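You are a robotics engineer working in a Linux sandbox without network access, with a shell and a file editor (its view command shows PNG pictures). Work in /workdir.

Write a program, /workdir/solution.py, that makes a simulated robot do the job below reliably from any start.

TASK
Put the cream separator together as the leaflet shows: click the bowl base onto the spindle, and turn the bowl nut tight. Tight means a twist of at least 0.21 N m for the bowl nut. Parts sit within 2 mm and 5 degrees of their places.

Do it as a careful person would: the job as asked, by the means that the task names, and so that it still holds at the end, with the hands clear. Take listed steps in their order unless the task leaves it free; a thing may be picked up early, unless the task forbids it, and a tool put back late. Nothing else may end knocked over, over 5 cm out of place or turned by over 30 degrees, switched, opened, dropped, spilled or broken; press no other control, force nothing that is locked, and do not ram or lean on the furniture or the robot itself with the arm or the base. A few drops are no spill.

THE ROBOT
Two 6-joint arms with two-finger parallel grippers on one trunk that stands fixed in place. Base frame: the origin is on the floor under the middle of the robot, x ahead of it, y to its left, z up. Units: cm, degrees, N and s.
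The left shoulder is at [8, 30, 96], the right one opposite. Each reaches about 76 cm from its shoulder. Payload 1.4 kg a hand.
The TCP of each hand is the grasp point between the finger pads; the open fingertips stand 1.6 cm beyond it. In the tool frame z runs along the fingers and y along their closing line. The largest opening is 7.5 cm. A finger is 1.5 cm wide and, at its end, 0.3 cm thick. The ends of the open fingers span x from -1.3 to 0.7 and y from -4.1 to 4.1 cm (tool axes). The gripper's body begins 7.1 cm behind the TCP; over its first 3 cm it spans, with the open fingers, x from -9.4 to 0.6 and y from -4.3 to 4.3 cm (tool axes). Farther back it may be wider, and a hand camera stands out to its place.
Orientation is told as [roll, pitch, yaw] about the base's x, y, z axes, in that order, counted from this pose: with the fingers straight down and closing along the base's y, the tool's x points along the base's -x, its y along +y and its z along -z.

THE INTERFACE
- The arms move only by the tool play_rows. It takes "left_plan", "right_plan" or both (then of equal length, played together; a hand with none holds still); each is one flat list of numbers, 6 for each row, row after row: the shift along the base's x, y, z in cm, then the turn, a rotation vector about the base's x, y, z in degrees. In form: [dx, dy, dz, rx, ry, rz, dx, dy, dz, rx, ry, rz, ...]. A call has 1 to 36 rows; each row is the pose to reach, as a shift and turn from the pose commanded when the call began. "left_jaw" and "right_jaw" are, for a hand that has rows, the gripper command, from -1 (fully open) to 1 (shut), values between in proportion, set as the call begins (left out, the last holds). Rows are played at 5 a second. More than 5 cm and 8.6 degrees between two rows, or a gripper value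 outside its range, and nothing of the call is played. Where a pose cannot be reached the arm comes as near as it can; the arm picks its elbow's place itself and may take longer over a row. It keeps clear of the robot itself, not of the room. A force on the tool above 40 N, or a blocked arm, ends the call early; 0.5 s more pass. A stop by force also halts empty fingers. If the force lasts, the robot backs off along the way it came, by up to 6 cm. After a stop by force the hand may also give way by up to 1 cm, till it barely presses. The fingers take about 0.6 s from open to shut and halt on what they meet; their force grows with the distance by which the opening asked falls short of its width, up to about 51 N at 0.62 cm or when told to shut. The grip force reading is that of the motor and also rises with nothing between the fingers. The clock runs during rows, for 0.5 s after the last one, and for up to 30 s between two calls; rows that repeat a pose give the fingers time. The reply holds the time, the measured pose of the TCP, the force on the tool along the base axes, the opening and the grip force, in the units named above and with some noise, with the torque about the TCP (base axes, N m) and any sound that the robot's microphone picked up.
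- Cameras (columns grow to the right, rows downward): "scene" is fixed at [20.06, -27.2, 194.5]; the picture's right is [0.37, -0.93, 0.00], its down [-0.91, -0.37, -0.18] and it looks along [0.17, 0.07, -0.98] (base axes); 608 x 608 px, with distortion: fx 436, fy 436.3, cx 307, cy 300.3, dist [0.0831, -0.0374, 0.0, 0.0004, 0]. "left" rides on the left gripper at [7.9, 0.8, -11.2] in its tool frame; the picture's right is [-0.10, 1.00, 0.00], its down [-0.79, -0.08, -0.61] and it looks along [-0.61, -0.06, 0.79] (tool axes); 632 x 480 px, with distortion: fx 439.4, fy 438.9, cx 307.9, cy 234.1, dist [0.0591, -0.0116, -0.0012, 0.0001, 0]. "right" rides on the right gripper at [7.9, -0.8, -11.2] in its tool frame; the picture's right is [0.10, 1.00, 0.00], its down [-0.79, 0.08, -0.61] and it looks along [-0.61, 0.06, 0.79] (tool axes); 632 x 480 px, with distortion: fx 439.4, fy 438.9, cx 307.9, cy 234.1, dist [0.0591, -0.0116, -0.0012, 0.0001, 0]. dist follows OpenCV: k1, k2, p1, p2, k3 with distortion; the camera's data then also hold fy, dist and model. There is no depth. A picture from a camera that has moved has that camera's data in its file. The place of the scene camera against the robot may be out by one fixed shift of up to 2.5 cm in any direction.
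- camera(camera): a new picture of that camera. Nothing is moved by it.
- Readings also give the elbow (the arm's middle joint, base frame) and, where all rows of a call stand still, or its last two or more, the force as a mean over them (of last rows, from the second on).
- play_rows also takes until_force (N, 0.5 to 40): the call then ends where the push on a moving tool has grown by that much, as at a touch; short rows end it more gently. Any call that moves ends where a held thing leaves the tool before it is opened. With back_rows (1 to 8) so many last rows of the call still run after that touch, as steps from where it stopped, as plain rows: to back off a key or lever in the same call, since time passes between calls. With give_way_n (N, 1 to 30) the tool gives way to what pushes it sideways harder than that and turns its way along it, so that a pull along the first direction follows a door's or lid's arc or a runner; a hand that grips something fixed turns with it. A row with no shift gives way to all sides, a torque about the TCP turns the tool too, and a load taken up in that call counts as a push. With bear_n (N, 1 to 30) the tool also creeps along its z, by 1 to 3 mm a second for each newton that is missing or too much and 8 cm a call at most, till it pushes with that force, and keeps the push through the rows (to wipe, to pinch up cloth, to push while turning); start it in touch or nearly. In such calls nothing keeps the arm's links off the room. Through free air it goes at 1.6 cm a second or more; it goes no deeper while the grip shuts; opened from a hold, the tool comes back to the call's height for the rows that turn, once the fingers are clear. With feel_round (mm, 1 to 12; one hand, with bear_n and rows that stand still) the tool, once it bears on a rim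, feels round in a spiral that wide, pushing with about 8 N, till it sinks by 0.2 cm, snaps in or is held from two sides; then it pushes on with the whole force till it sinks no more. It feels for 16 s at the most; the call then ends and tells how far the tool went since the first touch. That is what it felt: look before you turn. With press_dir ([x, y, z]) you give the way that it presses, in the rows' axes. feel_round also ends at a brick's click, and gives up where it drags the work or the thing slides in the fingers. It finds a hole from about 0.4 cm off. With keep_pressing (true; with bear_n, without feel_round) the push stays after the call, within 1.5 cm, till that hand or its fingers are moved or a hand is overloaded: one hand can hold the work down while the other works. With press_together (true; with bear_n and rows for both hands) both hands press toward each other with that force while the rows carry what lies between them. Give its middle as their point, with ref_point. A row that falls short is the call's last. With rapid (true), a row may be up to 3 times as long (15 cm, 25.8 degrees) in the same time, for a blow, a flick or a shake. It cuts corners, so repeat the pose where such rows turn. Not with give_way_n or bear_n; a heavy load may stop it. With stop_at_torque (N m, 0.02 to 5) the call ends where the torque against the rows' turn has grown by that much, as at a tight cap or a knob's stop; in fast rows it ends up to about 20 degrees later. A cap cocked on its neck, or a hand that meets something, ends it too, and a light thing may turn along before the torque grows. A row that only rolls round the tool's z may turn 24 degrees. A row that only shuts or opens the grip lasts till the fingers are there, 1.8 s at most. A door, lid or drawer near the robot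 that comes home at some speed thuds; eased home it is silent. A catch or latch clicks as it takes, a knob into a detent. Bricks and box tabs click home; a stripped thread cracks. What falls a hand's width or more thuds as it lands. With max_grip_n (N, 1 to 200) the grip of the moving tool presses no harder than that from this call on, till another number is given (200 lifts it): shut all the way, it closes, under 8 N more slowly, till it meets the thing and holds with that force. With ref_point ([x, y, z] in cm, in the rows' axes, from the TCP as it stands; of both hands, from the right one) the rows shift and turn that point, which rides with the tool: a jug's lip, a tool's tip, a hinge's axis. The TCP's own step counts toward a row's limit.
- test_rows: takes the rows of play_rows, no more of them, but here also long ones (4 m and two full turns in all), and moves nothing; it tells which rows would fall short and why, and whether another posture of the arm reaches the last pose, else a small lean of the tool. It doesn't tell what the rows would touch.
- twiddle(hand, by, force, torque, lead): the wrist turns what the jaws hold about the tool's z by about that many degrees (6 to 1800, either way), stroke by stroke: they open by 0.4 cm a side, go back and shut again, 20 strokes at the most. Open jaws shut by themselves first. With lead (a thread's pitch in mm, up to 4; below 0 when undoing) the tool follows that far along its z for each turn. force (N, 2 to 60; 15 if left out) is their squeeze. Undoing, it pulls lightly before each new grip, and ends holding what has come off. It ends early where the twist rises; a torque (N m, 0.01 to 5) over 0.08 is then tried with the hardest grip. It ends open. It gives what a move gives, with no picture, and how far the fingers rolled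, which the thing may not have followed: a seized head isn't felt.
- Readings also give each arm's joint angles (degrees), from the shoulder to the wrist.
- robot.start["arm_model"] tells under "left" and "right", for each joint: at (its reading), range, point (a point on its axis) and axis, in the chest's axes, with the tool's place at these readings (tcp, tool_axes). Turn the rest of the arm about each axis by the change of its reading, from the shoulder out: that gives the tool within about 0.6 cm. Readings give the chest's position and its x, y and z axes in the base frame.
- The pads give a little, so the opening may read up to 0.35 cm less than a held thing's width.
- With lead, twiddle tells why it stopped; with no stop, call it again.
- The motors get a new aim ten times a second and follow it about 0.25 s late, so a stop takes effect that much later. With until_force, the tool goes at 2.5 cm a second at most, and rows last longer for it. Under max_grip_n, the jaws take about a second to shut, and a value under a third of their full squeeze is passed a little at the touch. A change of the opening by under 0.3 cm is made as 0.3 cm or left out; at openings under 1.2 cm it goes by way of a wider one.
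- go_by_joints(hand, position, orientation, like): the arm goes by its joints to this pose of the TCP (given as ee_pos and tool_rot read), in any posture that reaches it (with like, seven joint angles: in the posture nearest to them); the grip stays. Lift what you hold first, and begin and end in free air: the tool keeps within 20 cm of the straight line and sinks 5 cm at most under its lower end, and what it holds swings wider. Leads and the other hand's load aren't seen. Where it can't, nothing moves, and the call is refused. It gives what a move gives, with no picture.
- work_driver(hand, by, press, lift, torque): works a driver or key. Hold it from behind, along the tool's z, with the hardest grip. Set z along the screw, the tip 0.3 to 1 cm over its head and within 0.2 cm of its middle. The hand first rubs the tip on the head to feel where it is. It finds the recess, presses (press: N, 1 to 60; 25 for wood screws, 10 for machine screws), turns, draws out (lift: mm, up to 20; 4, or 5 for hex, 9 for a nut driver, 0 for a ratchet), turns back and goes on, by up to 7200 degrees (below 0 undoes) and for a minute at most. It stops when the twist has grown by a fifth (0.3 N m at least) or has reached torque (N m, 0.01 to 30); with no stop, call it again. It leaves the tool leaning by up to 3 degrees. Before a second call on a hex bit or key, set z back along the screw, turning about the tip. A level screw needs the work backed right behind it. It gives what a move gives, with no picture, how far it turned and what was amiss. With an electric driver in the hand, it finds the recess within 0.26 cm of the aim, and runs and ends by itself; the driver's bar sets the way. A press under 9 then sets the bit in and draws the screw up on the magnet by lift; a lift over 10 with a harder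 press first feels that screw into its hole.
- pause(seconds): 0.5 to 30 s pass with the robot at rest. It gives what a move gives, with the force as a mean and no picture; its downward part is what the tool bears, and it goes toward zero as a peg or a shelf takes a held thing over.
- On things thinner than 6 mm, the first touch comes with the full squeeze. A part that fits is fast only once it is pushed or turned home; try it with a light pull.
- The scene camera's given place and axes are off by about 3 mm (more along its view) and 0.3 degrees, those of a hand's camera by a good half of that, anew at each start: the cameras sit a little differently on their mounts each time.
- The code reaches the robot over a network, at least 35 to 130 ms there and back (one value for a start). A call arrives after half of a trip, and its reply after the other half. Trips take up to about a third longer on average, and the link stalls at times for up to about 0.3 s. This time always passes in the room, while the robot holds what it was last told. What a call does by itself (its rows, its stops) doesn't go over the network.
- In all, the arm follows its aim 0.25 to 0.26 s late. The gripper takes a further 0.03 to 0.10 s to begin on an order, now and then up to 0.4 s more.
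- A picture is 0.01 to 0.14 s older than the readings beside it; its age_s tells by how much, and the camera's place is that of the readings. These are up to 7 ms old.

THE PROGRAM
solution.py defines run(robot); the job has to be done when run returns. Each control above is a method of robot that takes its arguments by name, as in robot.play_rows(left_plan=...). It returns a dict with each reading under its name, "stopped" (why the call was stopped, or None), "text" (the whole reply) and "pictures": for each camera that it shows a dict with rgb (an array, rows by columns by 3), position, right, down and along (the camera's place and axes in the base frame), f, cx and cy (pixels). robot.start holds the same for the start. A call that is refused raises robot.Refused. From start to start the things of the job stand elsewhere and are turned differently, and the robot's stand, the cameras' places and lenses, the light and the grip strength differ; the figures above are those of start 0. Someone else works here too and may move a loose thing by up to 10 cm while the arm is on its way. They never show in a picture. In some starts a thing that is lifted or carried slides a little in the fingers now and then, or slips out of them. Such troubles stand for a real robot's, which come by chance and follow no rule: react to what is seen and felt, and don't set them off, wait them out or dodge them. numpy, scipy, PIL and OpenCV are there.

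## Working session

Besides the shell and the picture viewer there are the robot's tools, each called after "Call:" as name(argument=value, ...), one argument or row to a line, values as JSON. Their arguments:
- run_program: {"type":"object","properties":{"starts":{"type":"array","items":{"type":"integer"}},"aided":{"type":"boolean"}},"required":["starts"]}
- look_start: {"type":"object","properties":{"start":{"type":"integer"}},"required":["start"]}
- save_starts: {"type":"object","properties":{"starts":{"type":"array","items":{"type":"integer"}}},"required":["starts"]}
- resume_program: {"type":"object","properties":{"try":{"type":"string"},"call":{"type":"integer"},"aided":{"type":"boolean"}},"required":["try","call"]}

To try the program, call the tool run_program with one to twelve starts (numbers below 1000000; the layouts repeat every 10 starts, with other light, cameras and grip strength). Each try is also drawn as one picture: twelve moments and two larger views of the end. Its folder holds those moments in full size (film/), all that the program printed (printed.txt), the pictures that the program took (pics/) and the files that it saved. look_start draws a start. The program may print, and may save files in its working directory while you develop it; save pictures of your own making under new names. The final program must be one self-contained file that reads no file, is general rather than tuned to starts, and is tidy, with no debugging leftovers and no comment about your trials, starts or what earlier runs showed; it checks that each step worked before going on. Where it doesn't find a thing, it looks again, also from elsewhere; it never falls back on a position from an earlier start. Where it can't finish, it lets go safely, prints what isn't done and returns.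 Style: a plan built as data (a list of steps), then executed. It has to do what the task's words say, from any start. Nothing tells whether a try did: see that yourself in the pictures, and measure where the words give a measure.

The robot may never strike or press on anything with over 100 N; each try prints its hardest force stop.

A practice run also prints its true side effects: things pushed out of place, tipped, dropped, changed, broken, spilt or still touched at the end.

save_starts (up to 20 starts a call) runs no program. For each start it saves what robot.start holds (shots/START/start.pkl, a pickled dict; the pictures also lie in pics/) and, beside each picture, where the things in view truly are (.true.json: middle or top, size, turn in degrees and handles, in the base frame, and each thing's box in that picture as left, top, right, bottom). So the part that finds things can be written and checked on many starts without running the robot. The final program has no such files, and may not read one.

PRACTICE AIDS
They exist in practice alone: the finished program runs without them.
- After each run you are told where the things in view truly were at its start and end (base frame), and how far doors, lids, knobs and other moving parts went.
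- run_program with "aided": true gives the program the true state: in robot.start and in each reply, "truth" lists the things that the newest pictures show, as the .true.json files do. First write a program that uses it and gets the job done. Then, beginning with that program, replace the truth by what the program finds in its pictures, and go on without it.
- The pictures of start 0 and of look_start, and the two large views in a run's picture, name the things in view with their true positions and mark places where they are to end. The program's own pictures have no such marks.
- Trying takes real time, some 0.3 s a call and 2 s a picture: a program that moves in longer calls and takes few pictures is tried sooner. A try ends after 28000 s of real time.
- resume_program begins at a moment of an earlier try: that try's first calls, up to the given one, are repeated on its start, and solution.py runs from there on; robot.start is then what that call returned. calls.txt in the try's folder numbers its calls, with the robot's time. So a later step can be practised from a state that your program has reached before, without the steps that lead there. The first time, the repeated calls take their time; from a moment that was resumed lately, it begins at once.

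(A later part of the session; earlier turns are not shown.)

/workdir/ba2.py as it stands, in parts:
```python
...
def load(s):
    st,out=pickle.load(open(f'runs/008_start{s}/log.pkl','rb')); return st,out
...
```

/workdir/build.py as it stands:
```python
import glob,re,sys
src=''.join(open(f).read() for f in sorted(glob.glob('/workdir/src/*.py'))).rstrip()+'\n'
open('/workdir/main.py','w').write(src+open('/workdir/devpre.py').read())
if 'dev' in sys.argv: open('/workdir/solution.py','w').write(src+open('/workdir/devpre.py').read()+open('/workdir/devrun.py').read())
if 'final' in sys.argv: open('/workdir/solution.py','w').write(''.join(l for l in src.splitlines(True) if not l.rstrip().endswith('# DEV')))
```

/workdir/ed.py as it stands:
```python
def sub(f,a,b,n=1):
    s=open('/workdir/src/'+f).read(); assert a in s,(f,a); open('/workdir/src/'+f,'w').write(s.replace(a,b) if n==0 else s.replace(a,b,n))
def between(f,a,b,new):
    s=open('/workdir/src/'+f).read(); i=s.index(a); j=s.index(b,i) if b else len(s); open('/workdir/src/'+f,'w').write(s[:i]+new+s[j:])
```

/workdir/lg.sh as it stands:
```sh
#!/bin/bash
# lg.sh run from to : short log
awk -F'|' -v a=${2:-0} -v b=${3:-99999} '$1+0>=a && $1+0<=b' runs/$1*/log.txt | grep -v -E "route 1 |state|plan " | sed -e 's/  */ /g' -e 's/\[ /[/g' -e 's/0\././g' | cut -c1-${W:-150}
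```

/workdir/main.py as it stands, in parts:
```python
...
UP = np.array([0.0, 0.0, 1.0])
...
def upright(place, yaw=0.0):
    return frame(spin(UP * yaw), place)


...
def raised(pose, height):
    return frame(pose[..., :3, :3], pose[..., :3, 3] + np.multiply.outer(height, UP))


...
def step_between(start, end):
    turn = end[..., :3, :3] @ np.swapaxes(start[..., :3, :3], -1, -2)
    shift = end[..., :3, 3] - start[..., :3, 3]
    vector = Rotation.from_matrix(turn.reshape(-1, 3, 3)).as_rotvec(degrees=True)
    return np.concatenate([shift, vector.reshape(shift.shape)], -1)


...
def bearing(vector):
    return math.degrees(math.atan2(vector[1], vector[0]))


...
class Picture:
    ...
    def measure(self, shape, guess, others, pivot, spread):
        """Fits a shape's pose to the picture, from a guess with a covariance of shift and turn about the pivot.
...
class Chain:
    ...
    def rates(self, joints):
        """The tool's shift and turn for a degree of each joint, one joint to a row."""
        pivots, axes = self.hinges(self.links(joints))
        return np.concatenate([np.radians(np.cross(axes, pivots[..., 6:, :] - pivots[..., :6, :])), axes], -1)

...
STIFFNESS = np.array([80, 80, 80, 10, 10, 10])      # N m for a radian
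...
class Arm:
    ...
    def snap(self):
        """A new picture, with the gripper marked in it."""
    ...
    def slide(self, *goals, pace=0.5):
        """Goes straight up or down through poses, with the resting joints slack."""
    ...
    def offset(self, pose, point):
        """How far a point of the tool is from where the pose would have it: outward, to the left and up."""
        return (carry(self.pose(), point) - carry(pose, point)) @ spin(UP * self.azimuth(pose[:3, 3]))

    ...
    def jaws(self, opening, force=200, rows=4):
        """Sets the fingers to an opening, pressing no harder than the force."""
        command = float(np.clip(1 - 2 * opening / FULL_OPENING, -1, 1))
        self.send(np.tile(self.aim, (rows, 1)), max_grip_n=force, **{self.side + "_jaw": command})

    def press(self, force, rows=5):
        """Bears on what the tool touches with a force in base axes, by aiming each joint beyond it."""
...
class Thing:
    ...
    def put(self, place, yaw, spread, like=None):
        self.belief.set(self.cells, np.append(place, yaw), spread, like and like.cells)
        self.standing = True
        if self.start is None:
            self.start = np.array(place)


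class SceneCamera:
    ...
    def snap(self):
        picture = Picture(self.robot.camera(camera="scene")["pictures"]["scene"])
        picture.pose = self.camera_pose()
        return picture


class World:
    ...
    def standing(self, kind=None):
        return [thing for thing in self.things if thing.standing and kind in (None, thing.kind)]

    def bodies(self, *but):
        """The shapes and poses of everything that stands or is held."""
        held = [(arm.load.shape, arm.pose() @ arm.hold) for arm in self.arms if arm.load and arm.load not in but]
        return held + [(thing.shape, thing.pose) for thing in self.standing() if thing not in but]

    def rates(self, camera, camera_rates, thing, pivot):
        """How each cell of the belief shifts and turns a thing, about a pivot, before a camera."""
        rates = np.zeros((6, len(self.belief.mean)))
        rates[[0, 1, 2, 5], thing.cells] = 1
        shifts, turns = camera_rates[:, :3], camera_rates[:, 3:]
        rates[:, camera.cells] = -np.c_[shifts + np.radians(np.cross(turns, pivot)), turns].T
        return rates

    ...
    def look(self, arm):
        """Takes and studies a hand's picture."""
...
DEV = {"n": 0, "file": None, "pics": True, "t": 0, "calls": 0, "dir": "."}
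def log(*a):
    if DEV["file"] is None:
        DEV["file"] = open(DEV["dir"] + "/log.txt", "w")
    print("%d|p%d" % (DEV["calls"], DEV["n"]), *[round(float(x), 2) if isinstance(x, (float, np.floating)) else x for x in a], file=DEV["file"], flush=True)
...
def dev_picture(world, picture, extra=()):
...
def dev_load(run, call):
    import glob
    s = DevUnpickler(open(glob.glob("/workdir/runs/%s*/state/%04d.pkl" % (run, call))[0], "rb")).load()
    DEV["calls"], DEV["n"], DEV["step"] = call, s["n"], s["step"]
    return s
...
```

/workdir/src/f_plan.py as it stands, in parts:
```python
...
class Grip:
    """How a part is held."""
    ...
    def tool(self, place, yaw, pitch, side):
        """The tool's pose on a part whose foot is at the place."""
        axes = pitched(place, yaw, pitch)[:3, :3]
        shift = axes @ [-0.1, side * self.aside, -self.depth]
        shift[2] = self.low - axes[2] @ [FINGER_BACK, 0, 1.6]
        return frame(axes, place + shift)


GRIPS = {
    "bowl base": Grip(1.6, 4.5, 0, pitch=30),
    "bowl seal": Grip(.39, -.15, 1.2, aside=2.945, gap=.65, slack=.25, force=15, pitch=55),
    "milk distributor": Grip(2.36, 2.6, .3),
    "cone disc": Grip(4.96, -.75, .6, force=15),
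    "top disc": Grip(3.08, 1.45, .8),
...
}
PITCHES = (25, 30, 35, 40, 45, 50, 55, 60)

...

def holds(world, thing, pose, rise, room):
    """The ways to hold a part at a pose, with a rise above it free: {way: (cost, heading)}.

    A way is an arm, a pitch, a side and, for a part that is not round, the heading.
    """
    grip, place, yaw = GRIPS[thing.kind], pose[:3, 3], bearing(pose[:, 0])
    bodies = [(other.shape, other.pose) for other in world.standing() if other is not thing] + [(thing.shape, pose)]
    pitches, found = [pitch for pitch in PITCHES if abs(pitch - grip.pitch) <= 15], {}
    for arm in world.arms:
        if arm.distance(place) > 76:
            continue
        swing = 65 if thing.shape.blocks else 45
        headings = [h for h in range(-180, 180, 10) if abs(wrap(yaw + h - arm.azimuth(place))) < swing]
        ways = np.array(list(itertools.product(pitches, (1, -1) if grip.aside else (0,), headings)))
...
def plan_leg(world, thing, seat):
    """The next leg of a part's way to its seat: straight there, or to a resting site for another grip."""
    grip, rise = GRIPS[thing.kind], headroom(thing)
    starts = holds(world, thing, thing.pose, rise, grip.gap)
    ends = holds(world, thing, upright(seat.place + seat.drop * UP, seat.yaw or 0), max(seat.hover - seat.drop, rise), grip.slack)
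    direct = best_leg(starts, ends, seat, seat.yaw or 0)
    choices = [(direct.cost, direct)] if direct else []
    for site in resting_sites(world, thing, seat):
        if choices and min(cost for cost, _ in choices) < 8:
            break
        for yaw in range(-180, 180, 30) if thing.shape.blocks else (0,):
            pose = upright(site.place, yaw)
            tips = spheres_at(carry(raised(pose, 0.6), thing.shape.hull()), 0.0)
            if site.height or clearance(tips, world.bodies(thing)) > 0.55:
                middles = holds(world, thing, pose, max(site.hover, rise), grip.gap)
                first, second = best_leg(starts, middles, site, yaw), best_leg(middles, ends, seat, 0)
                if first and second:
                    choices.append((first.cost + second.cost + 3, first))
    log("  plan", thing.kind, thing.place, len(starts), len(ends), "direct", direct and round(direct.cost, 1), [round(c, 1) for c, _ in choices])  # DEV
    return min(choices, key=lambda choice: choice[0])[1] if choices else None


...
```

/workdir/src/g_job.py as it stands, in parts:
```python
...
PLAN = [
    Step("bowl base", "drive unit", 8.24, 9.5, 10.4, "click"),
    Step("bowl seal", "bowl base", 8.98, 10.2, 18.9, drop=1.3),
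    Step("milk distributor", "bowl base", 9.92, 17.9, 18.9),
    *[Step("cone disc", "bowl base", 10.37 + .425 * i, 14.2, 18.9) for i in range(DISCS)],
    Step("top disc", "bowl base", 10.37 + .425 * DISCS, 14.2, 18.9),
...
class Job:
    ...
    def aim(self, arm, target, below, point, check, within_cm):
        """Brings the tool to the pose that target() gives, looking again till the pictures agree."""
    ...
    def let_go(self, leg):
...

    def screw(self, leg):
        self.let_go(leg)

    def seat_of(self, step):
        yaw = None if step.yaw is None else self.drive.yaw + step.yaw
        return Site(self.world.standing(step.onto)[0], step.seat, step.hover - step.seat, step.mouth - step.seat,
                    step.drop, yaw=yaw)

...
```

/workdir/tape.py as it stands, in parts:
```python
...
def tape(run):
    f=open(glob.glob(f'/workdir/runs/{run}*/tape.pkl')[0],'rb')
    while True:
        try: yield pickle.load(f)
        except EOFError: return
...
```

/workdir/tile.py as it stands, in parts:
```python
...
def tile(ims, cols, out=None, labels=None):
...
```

```bash
cd /workdir && ls; ls runs; ls runs/016_start32; ls runs/016_start32/state; ./lg.sh 016 60 105 | head -70
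```

```text
__pycache__
ba0.py
ba1.pkl
ba1.py
ba2.py
ba3.pkl
ba3.py
build.py
cfg.py
col.py
crop.py
devlib.py
devpre.py
devrun.py
ed.py
err1.py
err2.py
err3.py
errdata.pkl
find20.pkl
find25.pkl
fingers.py
geo.py
gt.pkl
kin.py
leaf.py
lg.sh
main.py
pics
poses0.pkl
poses12.pkl
poses2.pkl
poses22.pkl
prof0.py
prof1.py
runs
shots
solution.py
src
start0
t_block.py
t_col.py
t_col2.py
t_find.py
t_fing.py
t_hold.py
t_lag.py
t_plan.py
t_study.py
t_w.py
tape.py
tile.py
v
vis.py
002_start1
003_start2
004_start2
005_start2
006_start2
007_start2
008_start12
008_start2
008_start22
009_start2
010_start20
010_start21
010_start23
010_start24
010_start25
010_start26
010_start27
010_start28
010_start29
010_start32
011_start32
012_start32
013_start32
014_start32
015_start32
016_start32
calls.txt
dev
film
film.png
log.txt
pics
poses.pkl
printed.txt
solution.py
state
tape.pkl
0024.pkl
0056.pkl
0063.pkl
0100.pkl
0103.pkl
0118.pkl
0121.pkl
0154.pkl
0157.pkl
0175.pkl
0178.pkl
0203.pkl
0206.pkl
0237.pkl
0240.pkl
0264.pkl
0267.pkl
0300.pkl
0303.pkl
0335.pkl
0368.pkl
0371.pkl
0389.pkl
0392.pkl
0437.pkl
61|p18 opened 2.51
63|p19 look right jump [.03 .01 .03 .02 -.02 -.02] tank70 base83 skim60
63|p19 left .84 [-.02 -.01 -.04] .88 [-. .02 -.03 .27 -.23 -.36]
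63|p19 LEG bowl seal right 55 1 swing -37.4 2.58 to [58.73 -13.44 82.98]
64|p19 route 3 .0
66|p19 settle [.57 .16 .63] err [-.16 .61 .41 .27 -.07 -.39] bias [-.07 -.75 .03 -1.13 -.14 .07]
67|p19 settle [-.09 .11 .2 ] err [-.21 .6 -.72 .7 -.09 -.05] bias [-.2 -.26 .36 -.92 -.19 -.24]
68|p20 look right jump [.2 -.19 .08 -.09 -.15 .12] guar83 seal98 stan63 floa73 hood79 stop80 hold75 cham73
68|p20 aim 0 .29
69|p20 settle [.07 -.03 .15] err [.14 .28 .07 -.16 .21 . ] bias [-.2 -.26 .36 -.92 -.19 -.24]
70|p20 settle [-.01 .15 -.08] err [-.36 -.26 -.02 .24 -.34 .09] bias [-.09 -.04 .42 -1.05 -.03 -.24]
71|p20 settle [-.03 -.14 -.02] err [.28 .04 -.08 .09 .23 .15] bias [-.31 -.19 .4 -.91 -.23 -.19]
72|p20 settle [.07 .07 .12] err [-.11 .15 -. .06 -.08 -.13] bias [-.2 -.18 .37 -.87 -.13 -.12]
73|p21 look right jump [-. .05 -.01 -. .02 .11] guar87 seal98 stan66 floa73 hood81 stop78 hold74 cham71
73|p21 aim 1 .14
74|p21 settle [-.07 -.01 . ] err [.04 .15 -.49 .7 .07 -.01] bias [-.2 -.18 .37 -.87 -.13 -.12]
75|p22 look right jump [-. -.02 .01 -. .01 . ] guar85 seal97 stan64 floa72 hood78 stop80 hold66 cham73
75|p22 aim 2 .18
76|p22 settle [.08 . .06] err [.11 .12 -.01 .18 .31 .26] bias [-.2 -.18 .37 -.87 -.13 -.12]
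77|p23 look right jump [-. .02 -.02 . .01 .03] guar87 seal98 stan66 floa72 hood82 stop79 hold79 cham72
77|p23 aim 3 .15
78|p23 trim [-.07 -.03 -.08] err [.13 -.04 -.47 .88 .27 .22]
80|p23 shut [-.05 -.03 -.07] .34 14.0
82|p24 look right jump [-.03 -.01 -.04 .05 .04 -.04] guar92 stan79 floa72 hood76 stop76 hold76 cham69
82|p24 load .85 moved [.08 -. .05 1.04 -.18 -1.46] tilt 1.54 opening .34
82|p24 route 3 -.41
84|p24 settle [.18 -.18 .22] err [.22 .11 .03 .28 .04 .34] bias [-.2 -.18 .37 -.87 -.13 -.12]
85|p25 look right jump [-. .04 .01 .03 -.01 -.01] tank79 base92
85|p25 load .8 moved [.03 -.01 -.09 .38 -.21 -.26] tilt .87 opening .34
85|p25 aim 0 .18
86|p25 settle [.15 -.11 -.03] err [.14 -.17 .03 .32 -.01 .15] bias [-.2 -.18 .37 -.87 -.13 -.12]
87|p25 settle [-.02 -.18 .3 ] err [.19 .6 -.53 .4 .14 .26] bias [-.08 -.31 .39 -.62 -.15 -. ]
88|p25 settle [.03 -.13 .05] err [.11 .15 -.25 .27 -.03 .21] bias [.03 .05 .07 -.38 -.06 .16]
89|p25 settle [.18 .09 .01] err [-.01 -.23 .08 .52 .04 -.01] bias [.08 .11 -.03 -.27 -.07 .24]
90|p25 settle [-.08 .13 .02] err [-.3 -.05 .27 -.45 -.44 -.01] bias [.07 .03 . -.09 -.06 .24]
91|p25 settle [-.06 .13 -.03] err [-.12 -.02 -.01 .01 . -.31] bias [-.03 .01 .1 -.24 -.21 .24]
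92|p25 settle [-. -.1 -.01] err [.21 .03 .04 -.19 .35 -.01] bias [-.07 . .09 -.24 -.21 .13]
93|p26 look right jump [. -.03 .01 . -.01 -.02] tank91 base88
93|p26 load .78 moved [.03 . -.04 .05 -.08 .07] tilt .35 opening .34
93|p26 aim 1 .15
94|p26 settle [-.13 .35 -.05] err [-.41 .04 -.3 .41 -.12 -.15] bias [-.07 . .09 -.24 -.21 .13]
95|p26 settle [.09 -.17 . ] err [.27 -.16 .44 -.52 .21 -.08] bias [-.41 .04 -.15 .09 -.31 .01]
96|p26 settle [.06 -.13 -.08] err [.14 -.07 -.13 .26 -.05 -.04] bias [-.24 -.06 .12 -.22 -.18 -.04]
97|p26 settle [.03 .03 .09] err [-.13 -.09 .44 -.5 -.28 .13] bias [-.19 -.09 .07 -.12 -.2 -.06]
98|p27 look right jump [.04 -.11 -.01 -.02 . -.1 ] tank80 base78
98|p27 load .8 moved [.02 . -.03 .04 -.09 .06] tilt .19 opening .34
98|p27 aim 2 .1
100|p28 look right jump [.07 -.11 .04 .08 -.07 -.07] tank53 base80 unit67 skim69
100|p28 load .82 moved [.02 .01 -.03 -. .09 .12] tilt .2 opening .34
100|p28 brink [-.07 .06 .12]
100|p28 trim [-.07 .06 .12] err [-.39 .2 .05 -.45 -.24 .04]
100|p28 lowered [-.07 .06 1.42] .2
101|p28 opened .87
103|p28 nudged bowl seal [1.73 .31 . -. -. -. ] .33 .61
103|p29 look right jump [-.06 .11 -.08 .01 .03 .07] seal61 tank72 base61 unit60 skim64
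103|p29 left .61 [1.7 .37 .06] .8 [1.91 .42 .05 -.14 .7 -.09]
103|p29 LEG milk distributor right 40 0 swing -2.54 2.58 to [58.73 -13.44 83.92]
```

View /workdir/start0/pics/000_scene.png

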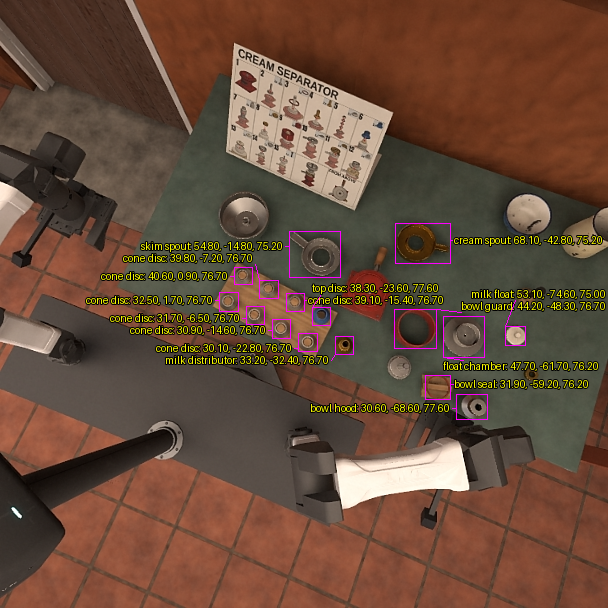

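```bash
cd /workdir && cat tile.py | head -20; ls runs/016_start32/pics | sed -n 50,70p; ls v | tail -20
```

```text
import sys, cv2, numpy as np
def tile(ims, cols, out=None, labels=None):
    h=max(i.shape[0] for i in ims); w=max(i.shape[1] for i in ims)
    rows=(len(ims)+cols-1)//cols
    T=np.zeros((rows*h,cols*w,3),np.uint8)
    for k,i in enumerate(ims):
        if i.ndim==2: i=cv2.cvtColor(i,cv2.COLOR_GRAY2BGR)
        y,x=(k//cols)*h,(k%cols)*w
        T[y:y+i.shape[0],x:x+i.shape[1]]=i
        if labels: cv2.putText(T,str(labels[k]),(x+3,y+14),0,0.5,(0,255,255),1)
    if out: cv2.imwrite(out,T)
    return T
if __name__=='__main__':
    out=sys.argv[1]; cols=int(sys.argv[2]); sc=float(sys.argv[3])
    fs=sys.argv[4:]
    tile([cv2.resize(cv2.imread(f),None,fx=sc,fy=sc,interpolation=cv2.INTER_AREA if sc<1 else cv2.INTER_CUBIC) for f in fs],cols,out,[f.split('/')[-1][:-4] if 'shots' not in f else f.split('/')[1] for f in fs])
096_right.png
098_right.json
098_right.png
104_right.json
104_right.png
108_right.json
108_right.png
117_right.json
117_right.png
123_right.json
123_right.png
125_right.json
125_right.png
128_right.json
128_right.png
133_right.json
133_right.png
139_right.json
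139_right.png
143_right.json
143_right.png
found28.pkl
found29.pkl
found32.pkl
lag.pkl
leaf20.png
leaf25.png
leaf27.png
leafm.png
left.png
log.txt
p1.txt
p2.txt
right.png
t.jpg
t.png
t0.png
t1.png
t2.png
t3.png
t4.png
```

```bash
cd /workdir && ls runs/016_start32/pics | sed -n 1,200p | grep png | tr '\n' ' ' | cut -c1-1200; python3 - <<'E'
import pickle,cv2,numpy as np
f=open('runs/016_start32/tape.pkl','rb'); ims={}
while True:
    try: c,n,kw,r=pickle.load(f)
    except EOFError: break
    if n=='camera' and c in (100,103,114,115,116,117,118,119,120,121): ims[c]=r['pictures'][kw['camera']]['rgb'][::-1,::-1,::-1]
print(ims.keys())
from tile import tile
ks=list(ims)[:4]
tile([cv2.resize(np.ascontiguousarray(ims[k]),None,fx=1.3,fy=1.3,interpolation=cv2.INTER_CUBIC) for k in ks],2,'v/t.jpg',ks)
E
```

```text
000_left.png 000_right.png 000_scene.png 004_scene.png 007_left.png 009_left.png 012_left.png 014_left.png 017_left.png 022_right.png 024_right.png 027_right.png 029_right.png 032_right.png 037_right.png 044_right.png 050_right.png 057_right.png 068_right.png 071_right.png 073_right.png 081_right.png 088_right.png 094_right.png 096_right.png 098_right.png 104_right.png 108_right.png 117_right.png 123_right.png 125_right.png 128_right.png 133_right.png 139_right.png 143_right.png 146_right.png 149_right.png 154_right.png 157_right.png 161_right.png 167_right.png 170_right.png 181_right.png 184_right.png 186_right.png 189_right.png 194_right.png 198_right.png 204_right.png 207_right.png 210_right.png 213_right.png 217_right.png 223_right.png 225_right.png 230_right.png 234_right.png 238_right.png 240_right.png 243_right.png 250_right.png 255_right.png 261_right.png 266_right.png 275_right.png 277_right.png 280_right.png 284_right.png 291_right.png 294_right.png 298_right.png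 304_right.png 306_right.png 309_right.png 313_right.png 317_right.png 324_right.png 327_right.png 329_right.png 335_right.png 338_right.png 342_right.png 344_right.png 347_right.png 353_left.png 356_left.png 361_
dict_keys([100, 103, 116, 118, 121])
```

View /workdir/v/t.jpg

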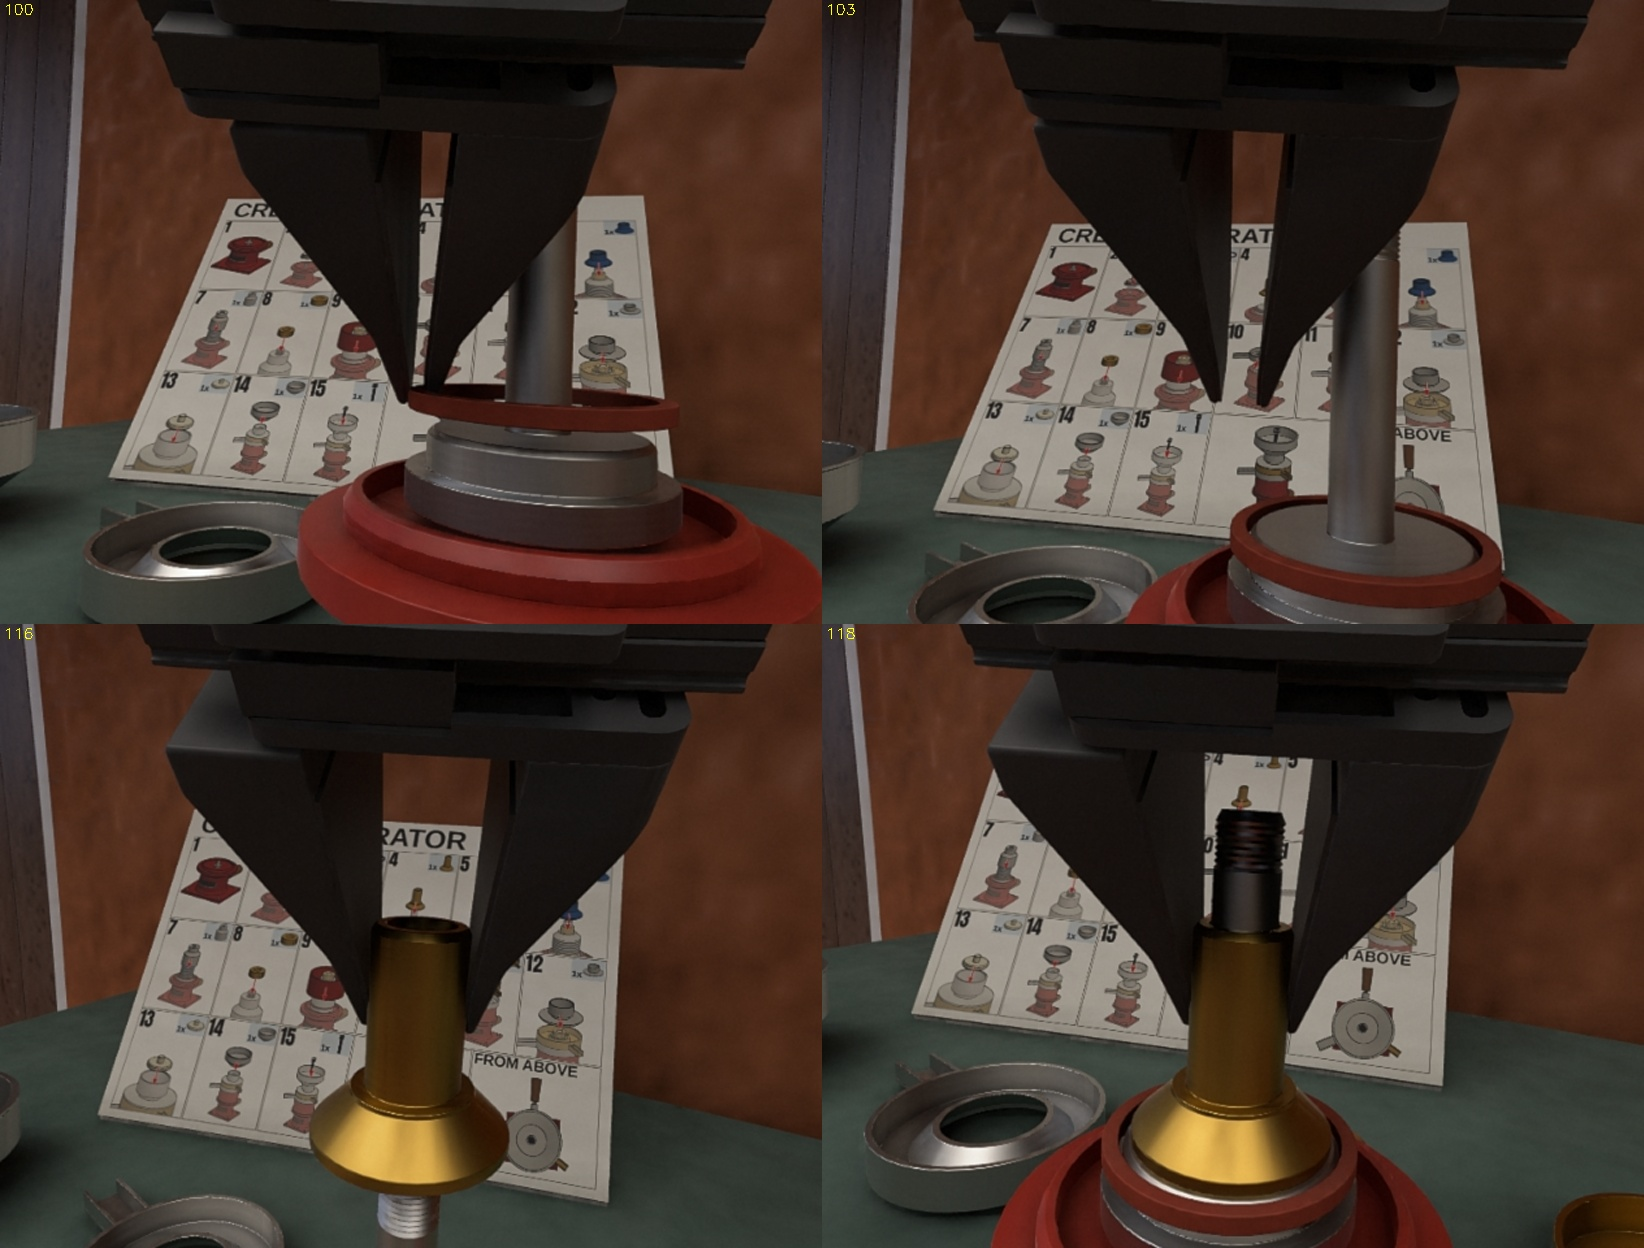

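```bash
cd /workdir
python3 - <<'E'
from ed import *
sub('f_plan.py','def holds(world, thing, pose, rise, room):','def holds(world, thing, grip, pose, rise, room):')
sub('f_plan.py','grip, place, yaw = GRIPS[thing.kind], pose[:3, 3], bearing(pose[:, 0])','place, yaw = pose[:3, 3], bearing(pose[:, 0])')
sub('f_plan.py','holds(world, thing, thing.pose,','holds(world, thing, grip, thing.pose,')
sub('f_plan.py','holds(world, thing, upright(','holds(world, thing, grip, upright(')
sub('f_plan.py','holds(world, thing, pose, max','holds(world, thing, grip, pose, max')
sub('f_plan.py','PITCHES = (','SEAL_PUSH = Grip(5.6, .5, .9, gap=0)\nPITCHES = (')
sub('g_job.py','''    def screw(self, leg):''','''    def push(self, leg):
        """Lets the seal go, then pushes it home with a fingertip on either side."""
        seal, site, grip = leg.arm.load, leg.site, SEAL_PUSH
        self.let_go(leg)
        self.push2(seal, site)

    def push2(self, seal, site):
        grip = SEAL_PUSH
        ways = holds(self.world, seal, grip, seal.pose, 2.0, 0)
        (arm, pitch, _, _), (_, heading) = min(ways.items(), key=lambda way: way[1][0])
        log("push", pitch, heading, len(ways))

        def touch(height=0.0):
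            return grip.tool(site.place + height * UP, seal.yaw + heading, pitch, 0)

        arm.slide(raised(arm.pose(), 6))
        arm.jaws(grip.width)
        self.aim(arm, lambda: touch(2.0), 1.4, lambda: np.array([0, 0, 1.6]), lambda *seen: None, 0.07)
        arm.slide(touch(0.3))
        self.world.look(arm)
        for force in (4, 8, 12, 16, 20, 24, 27):
            arm.press(-force * UP)
            log("  press", force, arm.offset(touch(), np.array([0, 0, 1.6])), arm.reading[arm.side + "_ft_force"], arm.opening)  # DEV
            dev_picture(self.world, arm.snap())
        arm.press(0 * UP)
        arm.slide(touch(2.0))
        picture = self.world.look(arm)[0]
        pose, share = picture.measure(seal.shape, seal.pose, self.world.bodies(seal), seal.place, np.diag(np.square([.1, .1, .4, 4, 4, .1])))  # DEV
        log("  seal", share, step_between(upright(site.place), pose))

    def screw(self, leg):''')
sub('g_job.py','18.9, drop=1.3)','18.9, "push", drop=1.3)')
E
cat > cfg.py <<'E'
LAST=2
RESUME=("016",103)
def resume(robot,job,s):
    seal=job.world.standing("bowl seal")[0]; site=job.seat_of(PLAN[1])
    seal.put(site.place,0,[.1,.1,.1,2],site.anchor)
    job.push2(seal,site)
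    return 2
E
python3 build.py dev; sed -n 100,106p runs/016_start32/calls.txt | cut -c1-150
```

```text
100 235.0 s camera
101 237.2 s play_rows
102 239.2 s play_rows
103 239.3 s camera
104 242.4 s play_rows
105 244.0 s play_rows
106 246.2 s play_rows
```

Call:
resume_program(
  try="016_start32",
  call=103,
)

```text
start 32: the program ran to its end; ended at 278 s after 20 calls; force stops 0; side effects: none; picture: runs/017_start32/film.png
truly, at the start (base frame, cm): bowl seal middle [43.5, -38.0, 76.2], turned -90.0 degrees; milk distributor middle [48.2, -12.0, 76.7], turned -88.0 degrees; cone disc middle [42.5, 23.4, 76.7], turned -89.0 degrees; cone disc middle [42.7, 15.2, 76.7], turned -89.0 degrees; cone disc middle [42.9, 7.0, 76.7], turned -89.0 degrees; cone disc middle [43.1, -1.2, 76.7], turned -89.0 degrees; cone disc middle [50.7, 23.6, 76.7], turned -89.0 degrees; cone disc middle [50.9, 15.4, 76.7], turned -89.0 degrees; cone disc middle [51.1, 7.2, 76.7], turned -89.0 degrees; top disc middle [51.3, -1.0, 77.6], turned -89.0 degrees; bowl hood middle [43.2, -48.2, 77.6], turned -121.0 degrees; bowl guard middle [54.4, -28.1, 76.7], turned -98.0 degrees; skim spout middle [67.4, 6.5, 75.2], turned 73.0 degrees; cream spout middle [70.6, -29.3, 75.2], turned -73.0 degrees; float chamber middle [57.5, -41.5, 76.2], turned -90.0 degrees; milk float middle [54.0, -57.5, 75.0], turned -101.0 degrees
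truly, at the end (base frame, cm): bowl seal middle [58.5, -13.0, 83.6], turned -20.0 degrees; milk distributor middle [48.2, -12.0, 76.7], turned -88.0 degrees; cone disc middle [42.5, 23.4, 76.7], turned -89.0 degrees; cone disc middle [42.7, 15.2, 76.7], turned -89.0 degrees; cone disc middle [42.9, 7.0, 76.7], turned -89.0 degrees; cone disc middle [43.1, -1.2, 76.7], turned -89.0 degrees; cone disc middle [50.7, 23.6, 76.7], turned -89.0 degrees; cone disc middle [50.9, 15.4, 76.7], turned -89.0 degrees; cone disc middle [51.1, 7.2, 76.7], turned -89.0 degrees; top disc middle [51.3, -1.0, 77.6], turned -89.0 degrees; bowl hood middle [43.2, -48.2, 77.6], turned -121.0 degrees; bowl guard middle [54.4, -28.1, 76.7], turned -98.0 degrees; skim spout middle [67.4, 6.5, 75.2], turned 73.0 degrees; cream spout middle [70.6, -29.3, 75.2], turned -73.0 degrees; float chamber middle [57.5, -41.5, 76.2], turned -90.0 degrees; milk float middle [54.0, -57.5, 75.0], turned -101.0 degrees
 "solution.py", line 929, in send
    raise Stopped(why)
<run_path>.Stopped: stopped in row 7 (right hand): the arm was blocked (hand on something outside); the commanded pose is now the measured one

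real 35 calls 123 pics 34
```

```bash
cd /workdir && ./lg.sh 017 | head -40; ls runs/017*/dev; python3 tile.py v/t.jpg 3 0.45 runs/017*/dev/*.jpg
```

```text
103|p29 push 50 20 6
105|p29 route 3 .02
107|p29 settle [.08 .02 .01] err [.01 -.13 .21 -.05 .03 .08] bias [-.19 -.09 .07 -.12 -.2 -.06]
108|p30 look right jump [-. .02 .04 .04 -.04 .07] seal42 crea0 base77 unit44 skim55
108|p30 aim 0 .13
109|p30 settle [.07 -.2 .06] err [.24 .05 .08 -.15 .1 .21] bias [-.19 -.09 .07 -.12 -.2 -.06]
110|p30 settle [-.05 .19 .04] err [-.2 .15 -.42 .65 -.02 -.09] bias [. -.05 .13 -.24 -.12 .11]
111|p30 settle [.06 -.15 .03] err [.17 . .07 -.09 .05 .17] bias [-.12 .04 -.13 .15 -.13 .06]
112|p30 settle [-.04 .27 .05] err [-.35 -.1 .47 -.58 -.23 -.04] bias [-.05 .04 -.1 .11 -.11 .13]
113|p30 settle [-.08 -.1 .05] err [.04 .23 -.15 -.2 -.08 .08] bias [-.17 .01 .07 -.09 -.19 .11]
114|p30 settle [.15 -.18 .04] err [.29 -.18 .49 -.45 .22 -.01] bias [-.16 .09 .02 -.16 -.22 .14]
115|p30 settle [-.03 -.03 -.11] err [.05 .02 -.45 .6 .11 .03] bias [-.05 .02 .19 -.32 -.14 .14]
116|p31 look right jump [. .07 -. .01 -.08 .11] seal44 crea77 base90 unit54 skim67
116|p31 aim 1 .1
118|p32 look right jump [.02 -.06 .02 .02 -.01 -.08] seal47 crea90 base87 unit59 skim70
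119|p32 press 4 [-.04 .22 .33] [.4, .2, 5.9] 5.61
121|p33 press 8 [-.07 .05 .13] [.5, -.1, 8.8] 5.61
123|p34 STOPPED stopped in row 7 (right hand): the arm was blocked (hand on something outside); the commanded pose is now the measured one
123|p34 []
123|p34 Traceback (most recent call last):
 File "solution.py", line 1736, in run
 first = cfg["resume"](robot, job, s)
 File "<string>", line 6, in resume
 File "solution.py", line 1626, in push2
 arm.press(-force * UP)
 ~~~~~~~~~^^^^^^^^^^^^^
 File "solution.py", line 1011, in press
 self.send(aims)
 ~~~~~~~~~^^^^^^
 File "solution.py", line 929, in send
 raise Stopped(why)
<run_path>.Stopped: stopped in row 7 (right hand): the arm was blocked (hand on something outside); the commanded pose is now the measured one

030.jpg
031.jpg
032.jpg
033.jpg
034.jpg
```

View /workdir/v/t.jpg

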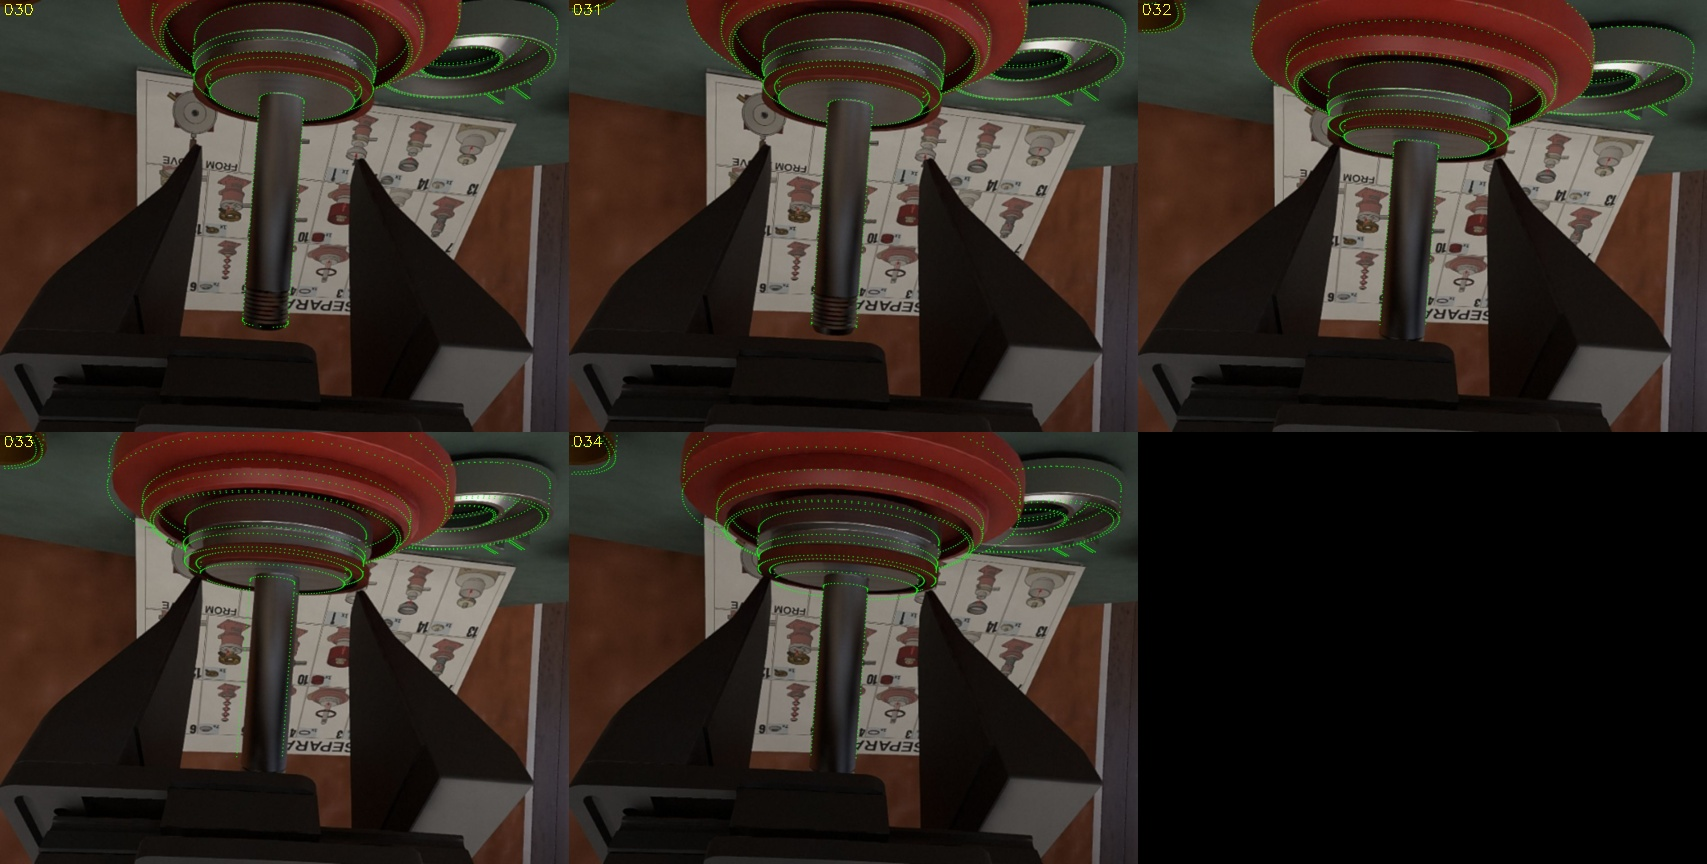

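```bash
cd /workdir && cat tape.py; python3 - <<'E'
import pickle,numpy as np
np.set_printoptions(precision=2,suppress=True,linewidth=200)
def tape(run):
    import glob
    f=open(glob.glob('runs/%s*/tape.pkl'%run)[0],'rb')
    while True:
        try: yield pickle.load(f)
        except EOFError: break
for run,a,b in (('017',117,123),('016',55,60),('014',50,66)):
  try:
    for c,n,kw,r in tape(run):
        if a<=c<=b and n=='play_rows':
            print(run,c,np.array(kw['right_plan'][-6:]),len(kw['right_plan'])//6,r['right_ee_pos'],r['right_tool_rot'],r['right_ft_force'],r['right_torque'],r['stopped'])
            if r['stopped']: print(r['text'])
  except Exception as e: print(e)
E
grep -l STOPPED runs/*/log.txt; grep -B3 STOPPED runs/01[1-6]*/log.txt | cut -c1-200
```

```text
import pickle,glob,sys
def tape(run):
    f=open(glob.glob(f'/workdir/runs/{run}*/tape.pkl')[0],'rb')
    while True:
        try: yield pickle.load(f)
        except EOFError: return
if __name__=='__main__':
    for n,name,kw,r in tape(sys.argv[1]):
        if str(n) in sys.argv[2:]: print(n,name,{k:(len(v)//6 if isinstance(v,list) and 'plan' in k else v) for k,v in kw.items()},r['stopped'],'\n'.join(l for l in r['text'].splitlines() if not l.startswith(('left','chest'))))
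017 117 [ 0.04 -0.35 -1.69 -0.02  0.07  0.06] 5 [57.87, -12.72, 85.93] [-3.2, -51.7, 23.5] [0.4, 0.0, 1.0] [-0.01, -0.01, -0.01] None
017 119 [-2.1  -0.69 -2.96 -1.94  5.94 -0.02] 7 [57.75, -12.65, 85.77] [-3.0, -51.6, 23.4] [0.4, 0.2, 5.9] [0.02, 0.01, 0.02] None
017 121 [-2.3  -0.76 -2.71 -1.94  5.94 -0.02] 7 [57.75, -12.74, 85.57] [-2.8, -51.4, 23.2] [0.5, -0.1, 8.8] [0.0, -0.06, 0.02] None
017 123 [-2.48 -0.82 -2.43 -1.95  5.94 -0.02] 7 [58.23, -12.54, 85.93] [-3.1, -52.8, 23.4] [-0.3, 0.4, 1.4] [-0.01, -0.04, 0.0] stopped in row 7 (right hand): the arm was blocked (hand on something outside); the commanded pose is now the measured one
time_s: 277.9
left_ee_pos: [14.77, 54.82, 103.98]
left_tool_rot: [0.2, -10.6, 70.9]
left_ft_force: [-0.2, -0.4, -0.8]
left_mean force: [-0.49, 0.0, 0.09]
left_torque: [0.0, -0.01, 0.0]
left_gripper_width: 7.5
left_gripper_force: 0.0
left_joint angles: [-70.4, -0.6, 0.0, 90.5, 79.4, 90.3, 0.5]
left_elbow: [6.61, 31.6, 122.4]
right_ee_pos: [58.23, -12.54, 85.93]
right_tool_rot: [-3.1, -52.8, 23.4]
right_ft_force: [-0.3, 0.4, 1.4]
right_mean force: [-0.16, 0.18, 11.27]
right_torque: [-0.01, -0.04, 0.0]
right_gripper_width: 5.61
right_gripper_force: 0.1
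right_joint angles: [18.5, 35.4, 0.0, 100.9, -9.2, 89.2, -3.0]
right_elbow: [22.4, -24.52, 117.49]
right joints allow a turn about the tool's z of: [120.0, -110.0]
chest position: [-0.02, 0.01, 96.0]
chest axes: [[1.0, 0.0, 0.0], [0.0, 1.0, 0.0], [0.0, 0.0, 1.0]]
stops so far: 1
stopped in row 7 (right hand): the arm was blocked (hand on something outside); the commanded pose is now the measured one
016 55 [-0.01 -0.38 -4.01 -0.33  1.42  0.04] 6 [58.74, -12.63, 88.52] [-1.9, -32.8, 22.7] [0.2, 0.1, 4.1] [-0.03, 0.12, -0.05] None
016 57 [-3.04 -1.   -4.5  -2.87  8.81 -0.03] 7 [58.57, -12.59, 88.3] [-1.8, -32.4, 22.7] [-0.2, 0.2, 9.5] [-0.04, 0.07, 0.04] None
016 58 [-2.53 -0.83 -2.97 -2.16  6.61 -0.02] 7 [58.46, -12.58, 88.06] [-1.7, -32.1, 22.8] [-0.9, -0.4, 14.3] [0.03, 0.04, 0.02] None
016 59 [-2.25 -0.74 -2.2  -1.8   5.5  -0.02] 7 [58.26, -12.66, 87.78] [-1.6, -31.6, 22.7] [-2.3, -1.0, 17.8] [0.02, -0.07, -0.02] None
016 60 [  7.82   2.57   9.68   6.83 -20.92   0.08] 7 [58.68, -12.7, 88.38] [-1.8, -32.8, 22.6] [-2.9, -0.6, 2.3] [-0.1, -0.19, -0.03] None
014 54 [0. 0. 0. 0. 0. 0.] 4 [59.02, -12.38, 96.08] [-2.2, -32.9, 22.8] [-2.9, -0.7, -1.5] [0.01, -0.04, -0.02] None
'right_plan'
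runs/011_start32/log.txt
runs/015_start32/log.txt
runs/017_start32/log.txt
runs/011_start32/log.txt-chest position: [-0.06, 0.02, 96.0]
runs/011_start32/log.txt-chest axes: [[1.0, 0.0, 0.0004], [0.0, 1.0, -0.0001], [-0.0004, 0.0001, 1.0]]
runs/011_start32/log.txt-heard: snap
runs/011_start32/log.txt:47|112    STOPPED stopped in row 7 (right hand): the arm was blocked; the commanded pose is now the measured one
--
runs/015_start32/log.txt-214|p61   look right jump [ 0.   -0.   -0.04 -0.06  0.06 -0.06] tank65 disc92 peg33 peg75 disc84 peg82 disc70
runs/015_start32/log.txt-214|p61   aim 2 0.2
runs/015_start32/log.txt-215|p61   down [-0.12 -0.03  0.08  0.17  0.12 -0.06] [-0.7, -1.0, -0.7]
runs/015_start32/log.txt:216|p61    STOPPED stopped in row 1 (right hand): the held thing left the tool; the commanded pose is now the measured one
```

```bash
cd /workdir && grep -E "press|STOPPED|heard" runs/011_start32/log.txt | cut -c1-220; python3 - <<'E'
from main import *
import main
from tape import tape
class R: pass
s=dev_load('016',56); job=s['job']; arm=job.world.arms[0]
def strain(arm,j,F): 
    torques = np.degrees(arm.chain.rates(j)[:, :3]) / 100 @ (-F*UP)
    return torques,np.degrees(torques / STIFFNESS)
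print(arm.joints, strain(arm,arm.joints,27),strain(arm,arm.joints,30))
j=np.array([18.5, 35.4, 100.9, -9.2, 89.2, -3.0])
print(strain(arm,j,8),strain(arm,j,12))
for c,n,kw,r in tape('017'):
    if c in (119,121): print(r['text'])
E
```

```text
45|109   press 10 [-0.1  -0.07 -0.14  0.13 -0.03  0.09] time_s: 108.6
46|111    HEARD ['heard: snap']
46|111   press 20 [-0.64 -0.19 -0.73 -0.2   1.01  0.13] time_s: 110.6
heard: snap
47|112    STOPPED stopped in row 7 (right hand): the arm was blocked; the commanded pose is now the measured one
    arm.press(-force * UP)
  File "solution.py", line 978, in press
[18.5  46.45 64.18 36.57 89.49 -3.62] (array([ 0.  , 14.45,  9.28,  2.52, -0.03,  0.03]), array([ 0.  , 10.35,  6.65, 14.42, -0.17,  0.18])) (array([ 0.  , 16.05, 10.31,  2.8 , -0.03,  0.03]), array([ 0.  , 11.5 ,  7.38, 16.03, -0.18,  0.2 ]))
(array([0.  , 4.25, 3.02, 1.32, 0.  , 0.01]), array([0.  , 3.04, 2.16, 7.57, 0.  , 0.06])) (array([0.  , 6.37, 4.53, 1.98, 0.  , 0.02]), array([ 0.  ,  4.56,  3.25, 11.35,  0.  ,  0.1 ]))
time_s: 273.1
left_ee_pos: [14.77, 54.82, 103.98]
left_tool_rot: [0.2, -10.6, 70.9]
left_ft_force: [0.4, 0.9, 0.0]
left_mean force: [0.1, -0.14, 0.09]
left_torque: [0.01, 0.0, 0.03]
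left_gripper_width: 7.5
left_gripper_force: 0.0
left_joint angles: [-70.4, -0.6, 0.0, 90.5, 79.4, 90.3, 0.4]
left_elbow: [6.61, 31.6, 122.4]
right_ee_pos: [57.75, -12.65, 85.77]
right_tool_rot: [-3.0, -51.6, 23.4]
right_ft_force: [0.4, 0.2, 5.9]
right_mean force: [0.1, -0.01, 4.74]
right_torque: [0.02, 0.01, 0.02]
right_gripper_width: 5.61
right_gripper_force: 0.0
right_joint angles: [18.5, 35.1, 0.0, 101.0, -7.7, 89.2, -3.0]
right_elbow: [22.3, -24.48, 117.6]
right joints allow a turn about the tool's z of: [120.0, -110.0]
chest position: [-0.03, 0.01, 96.0]
chest axes: [[1.0, 0.0, 0.0001], [0.0, 1.0, 0.0], [-0.0001, 0.0, 1.0]]
time_s: 275.2
left_ee_pos: [14.77, 54.82, 103.98]
left_tool_rot: [0.2, -10.6, 70.9]
left_ft_force: [0.4, 0.1, 1.2]
left_mean force: [0.03, -0.05, -0.48]
left_torque: [0.01, 0.03, 0.04]
left_gripper_width: 7.5
left_gripper_force: 0.1
left_joint angles: [-70.4, -0.6, 0.0, 90.5, 79.4, 90.3, 0.4]
left_elbow: [6.61, 31.6, 122.4]
right_ee_pos: [57.75, -12.74, 85.57]
right_tool_rot: [-2.8, -51.4, 23.2]
right_ft_force: [0.5, -0.1, 8.8]
right_mean force: [-0.52, -0.03, 8.86]
right_torque: [0.0, -0.06, 0.02]
right_gripper_width: 5.61
right_gripper_force: 0.0
right_joint angles: [18.4, 35.2, 0.0, 101.1, -7.8, 89.1, -3.0]
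right_elbow: [22.31, -24.59, 117.6]
right joints allow a turn about the tool's z of: [120.0, -110.0]
chest position: [-0.03, 0.01, 96.0]
chest axes: [[1.0, 0.0, 0.0002], [0.0, 1.0, 0.0], [-0.0002, 0.0, 1.0]]
```

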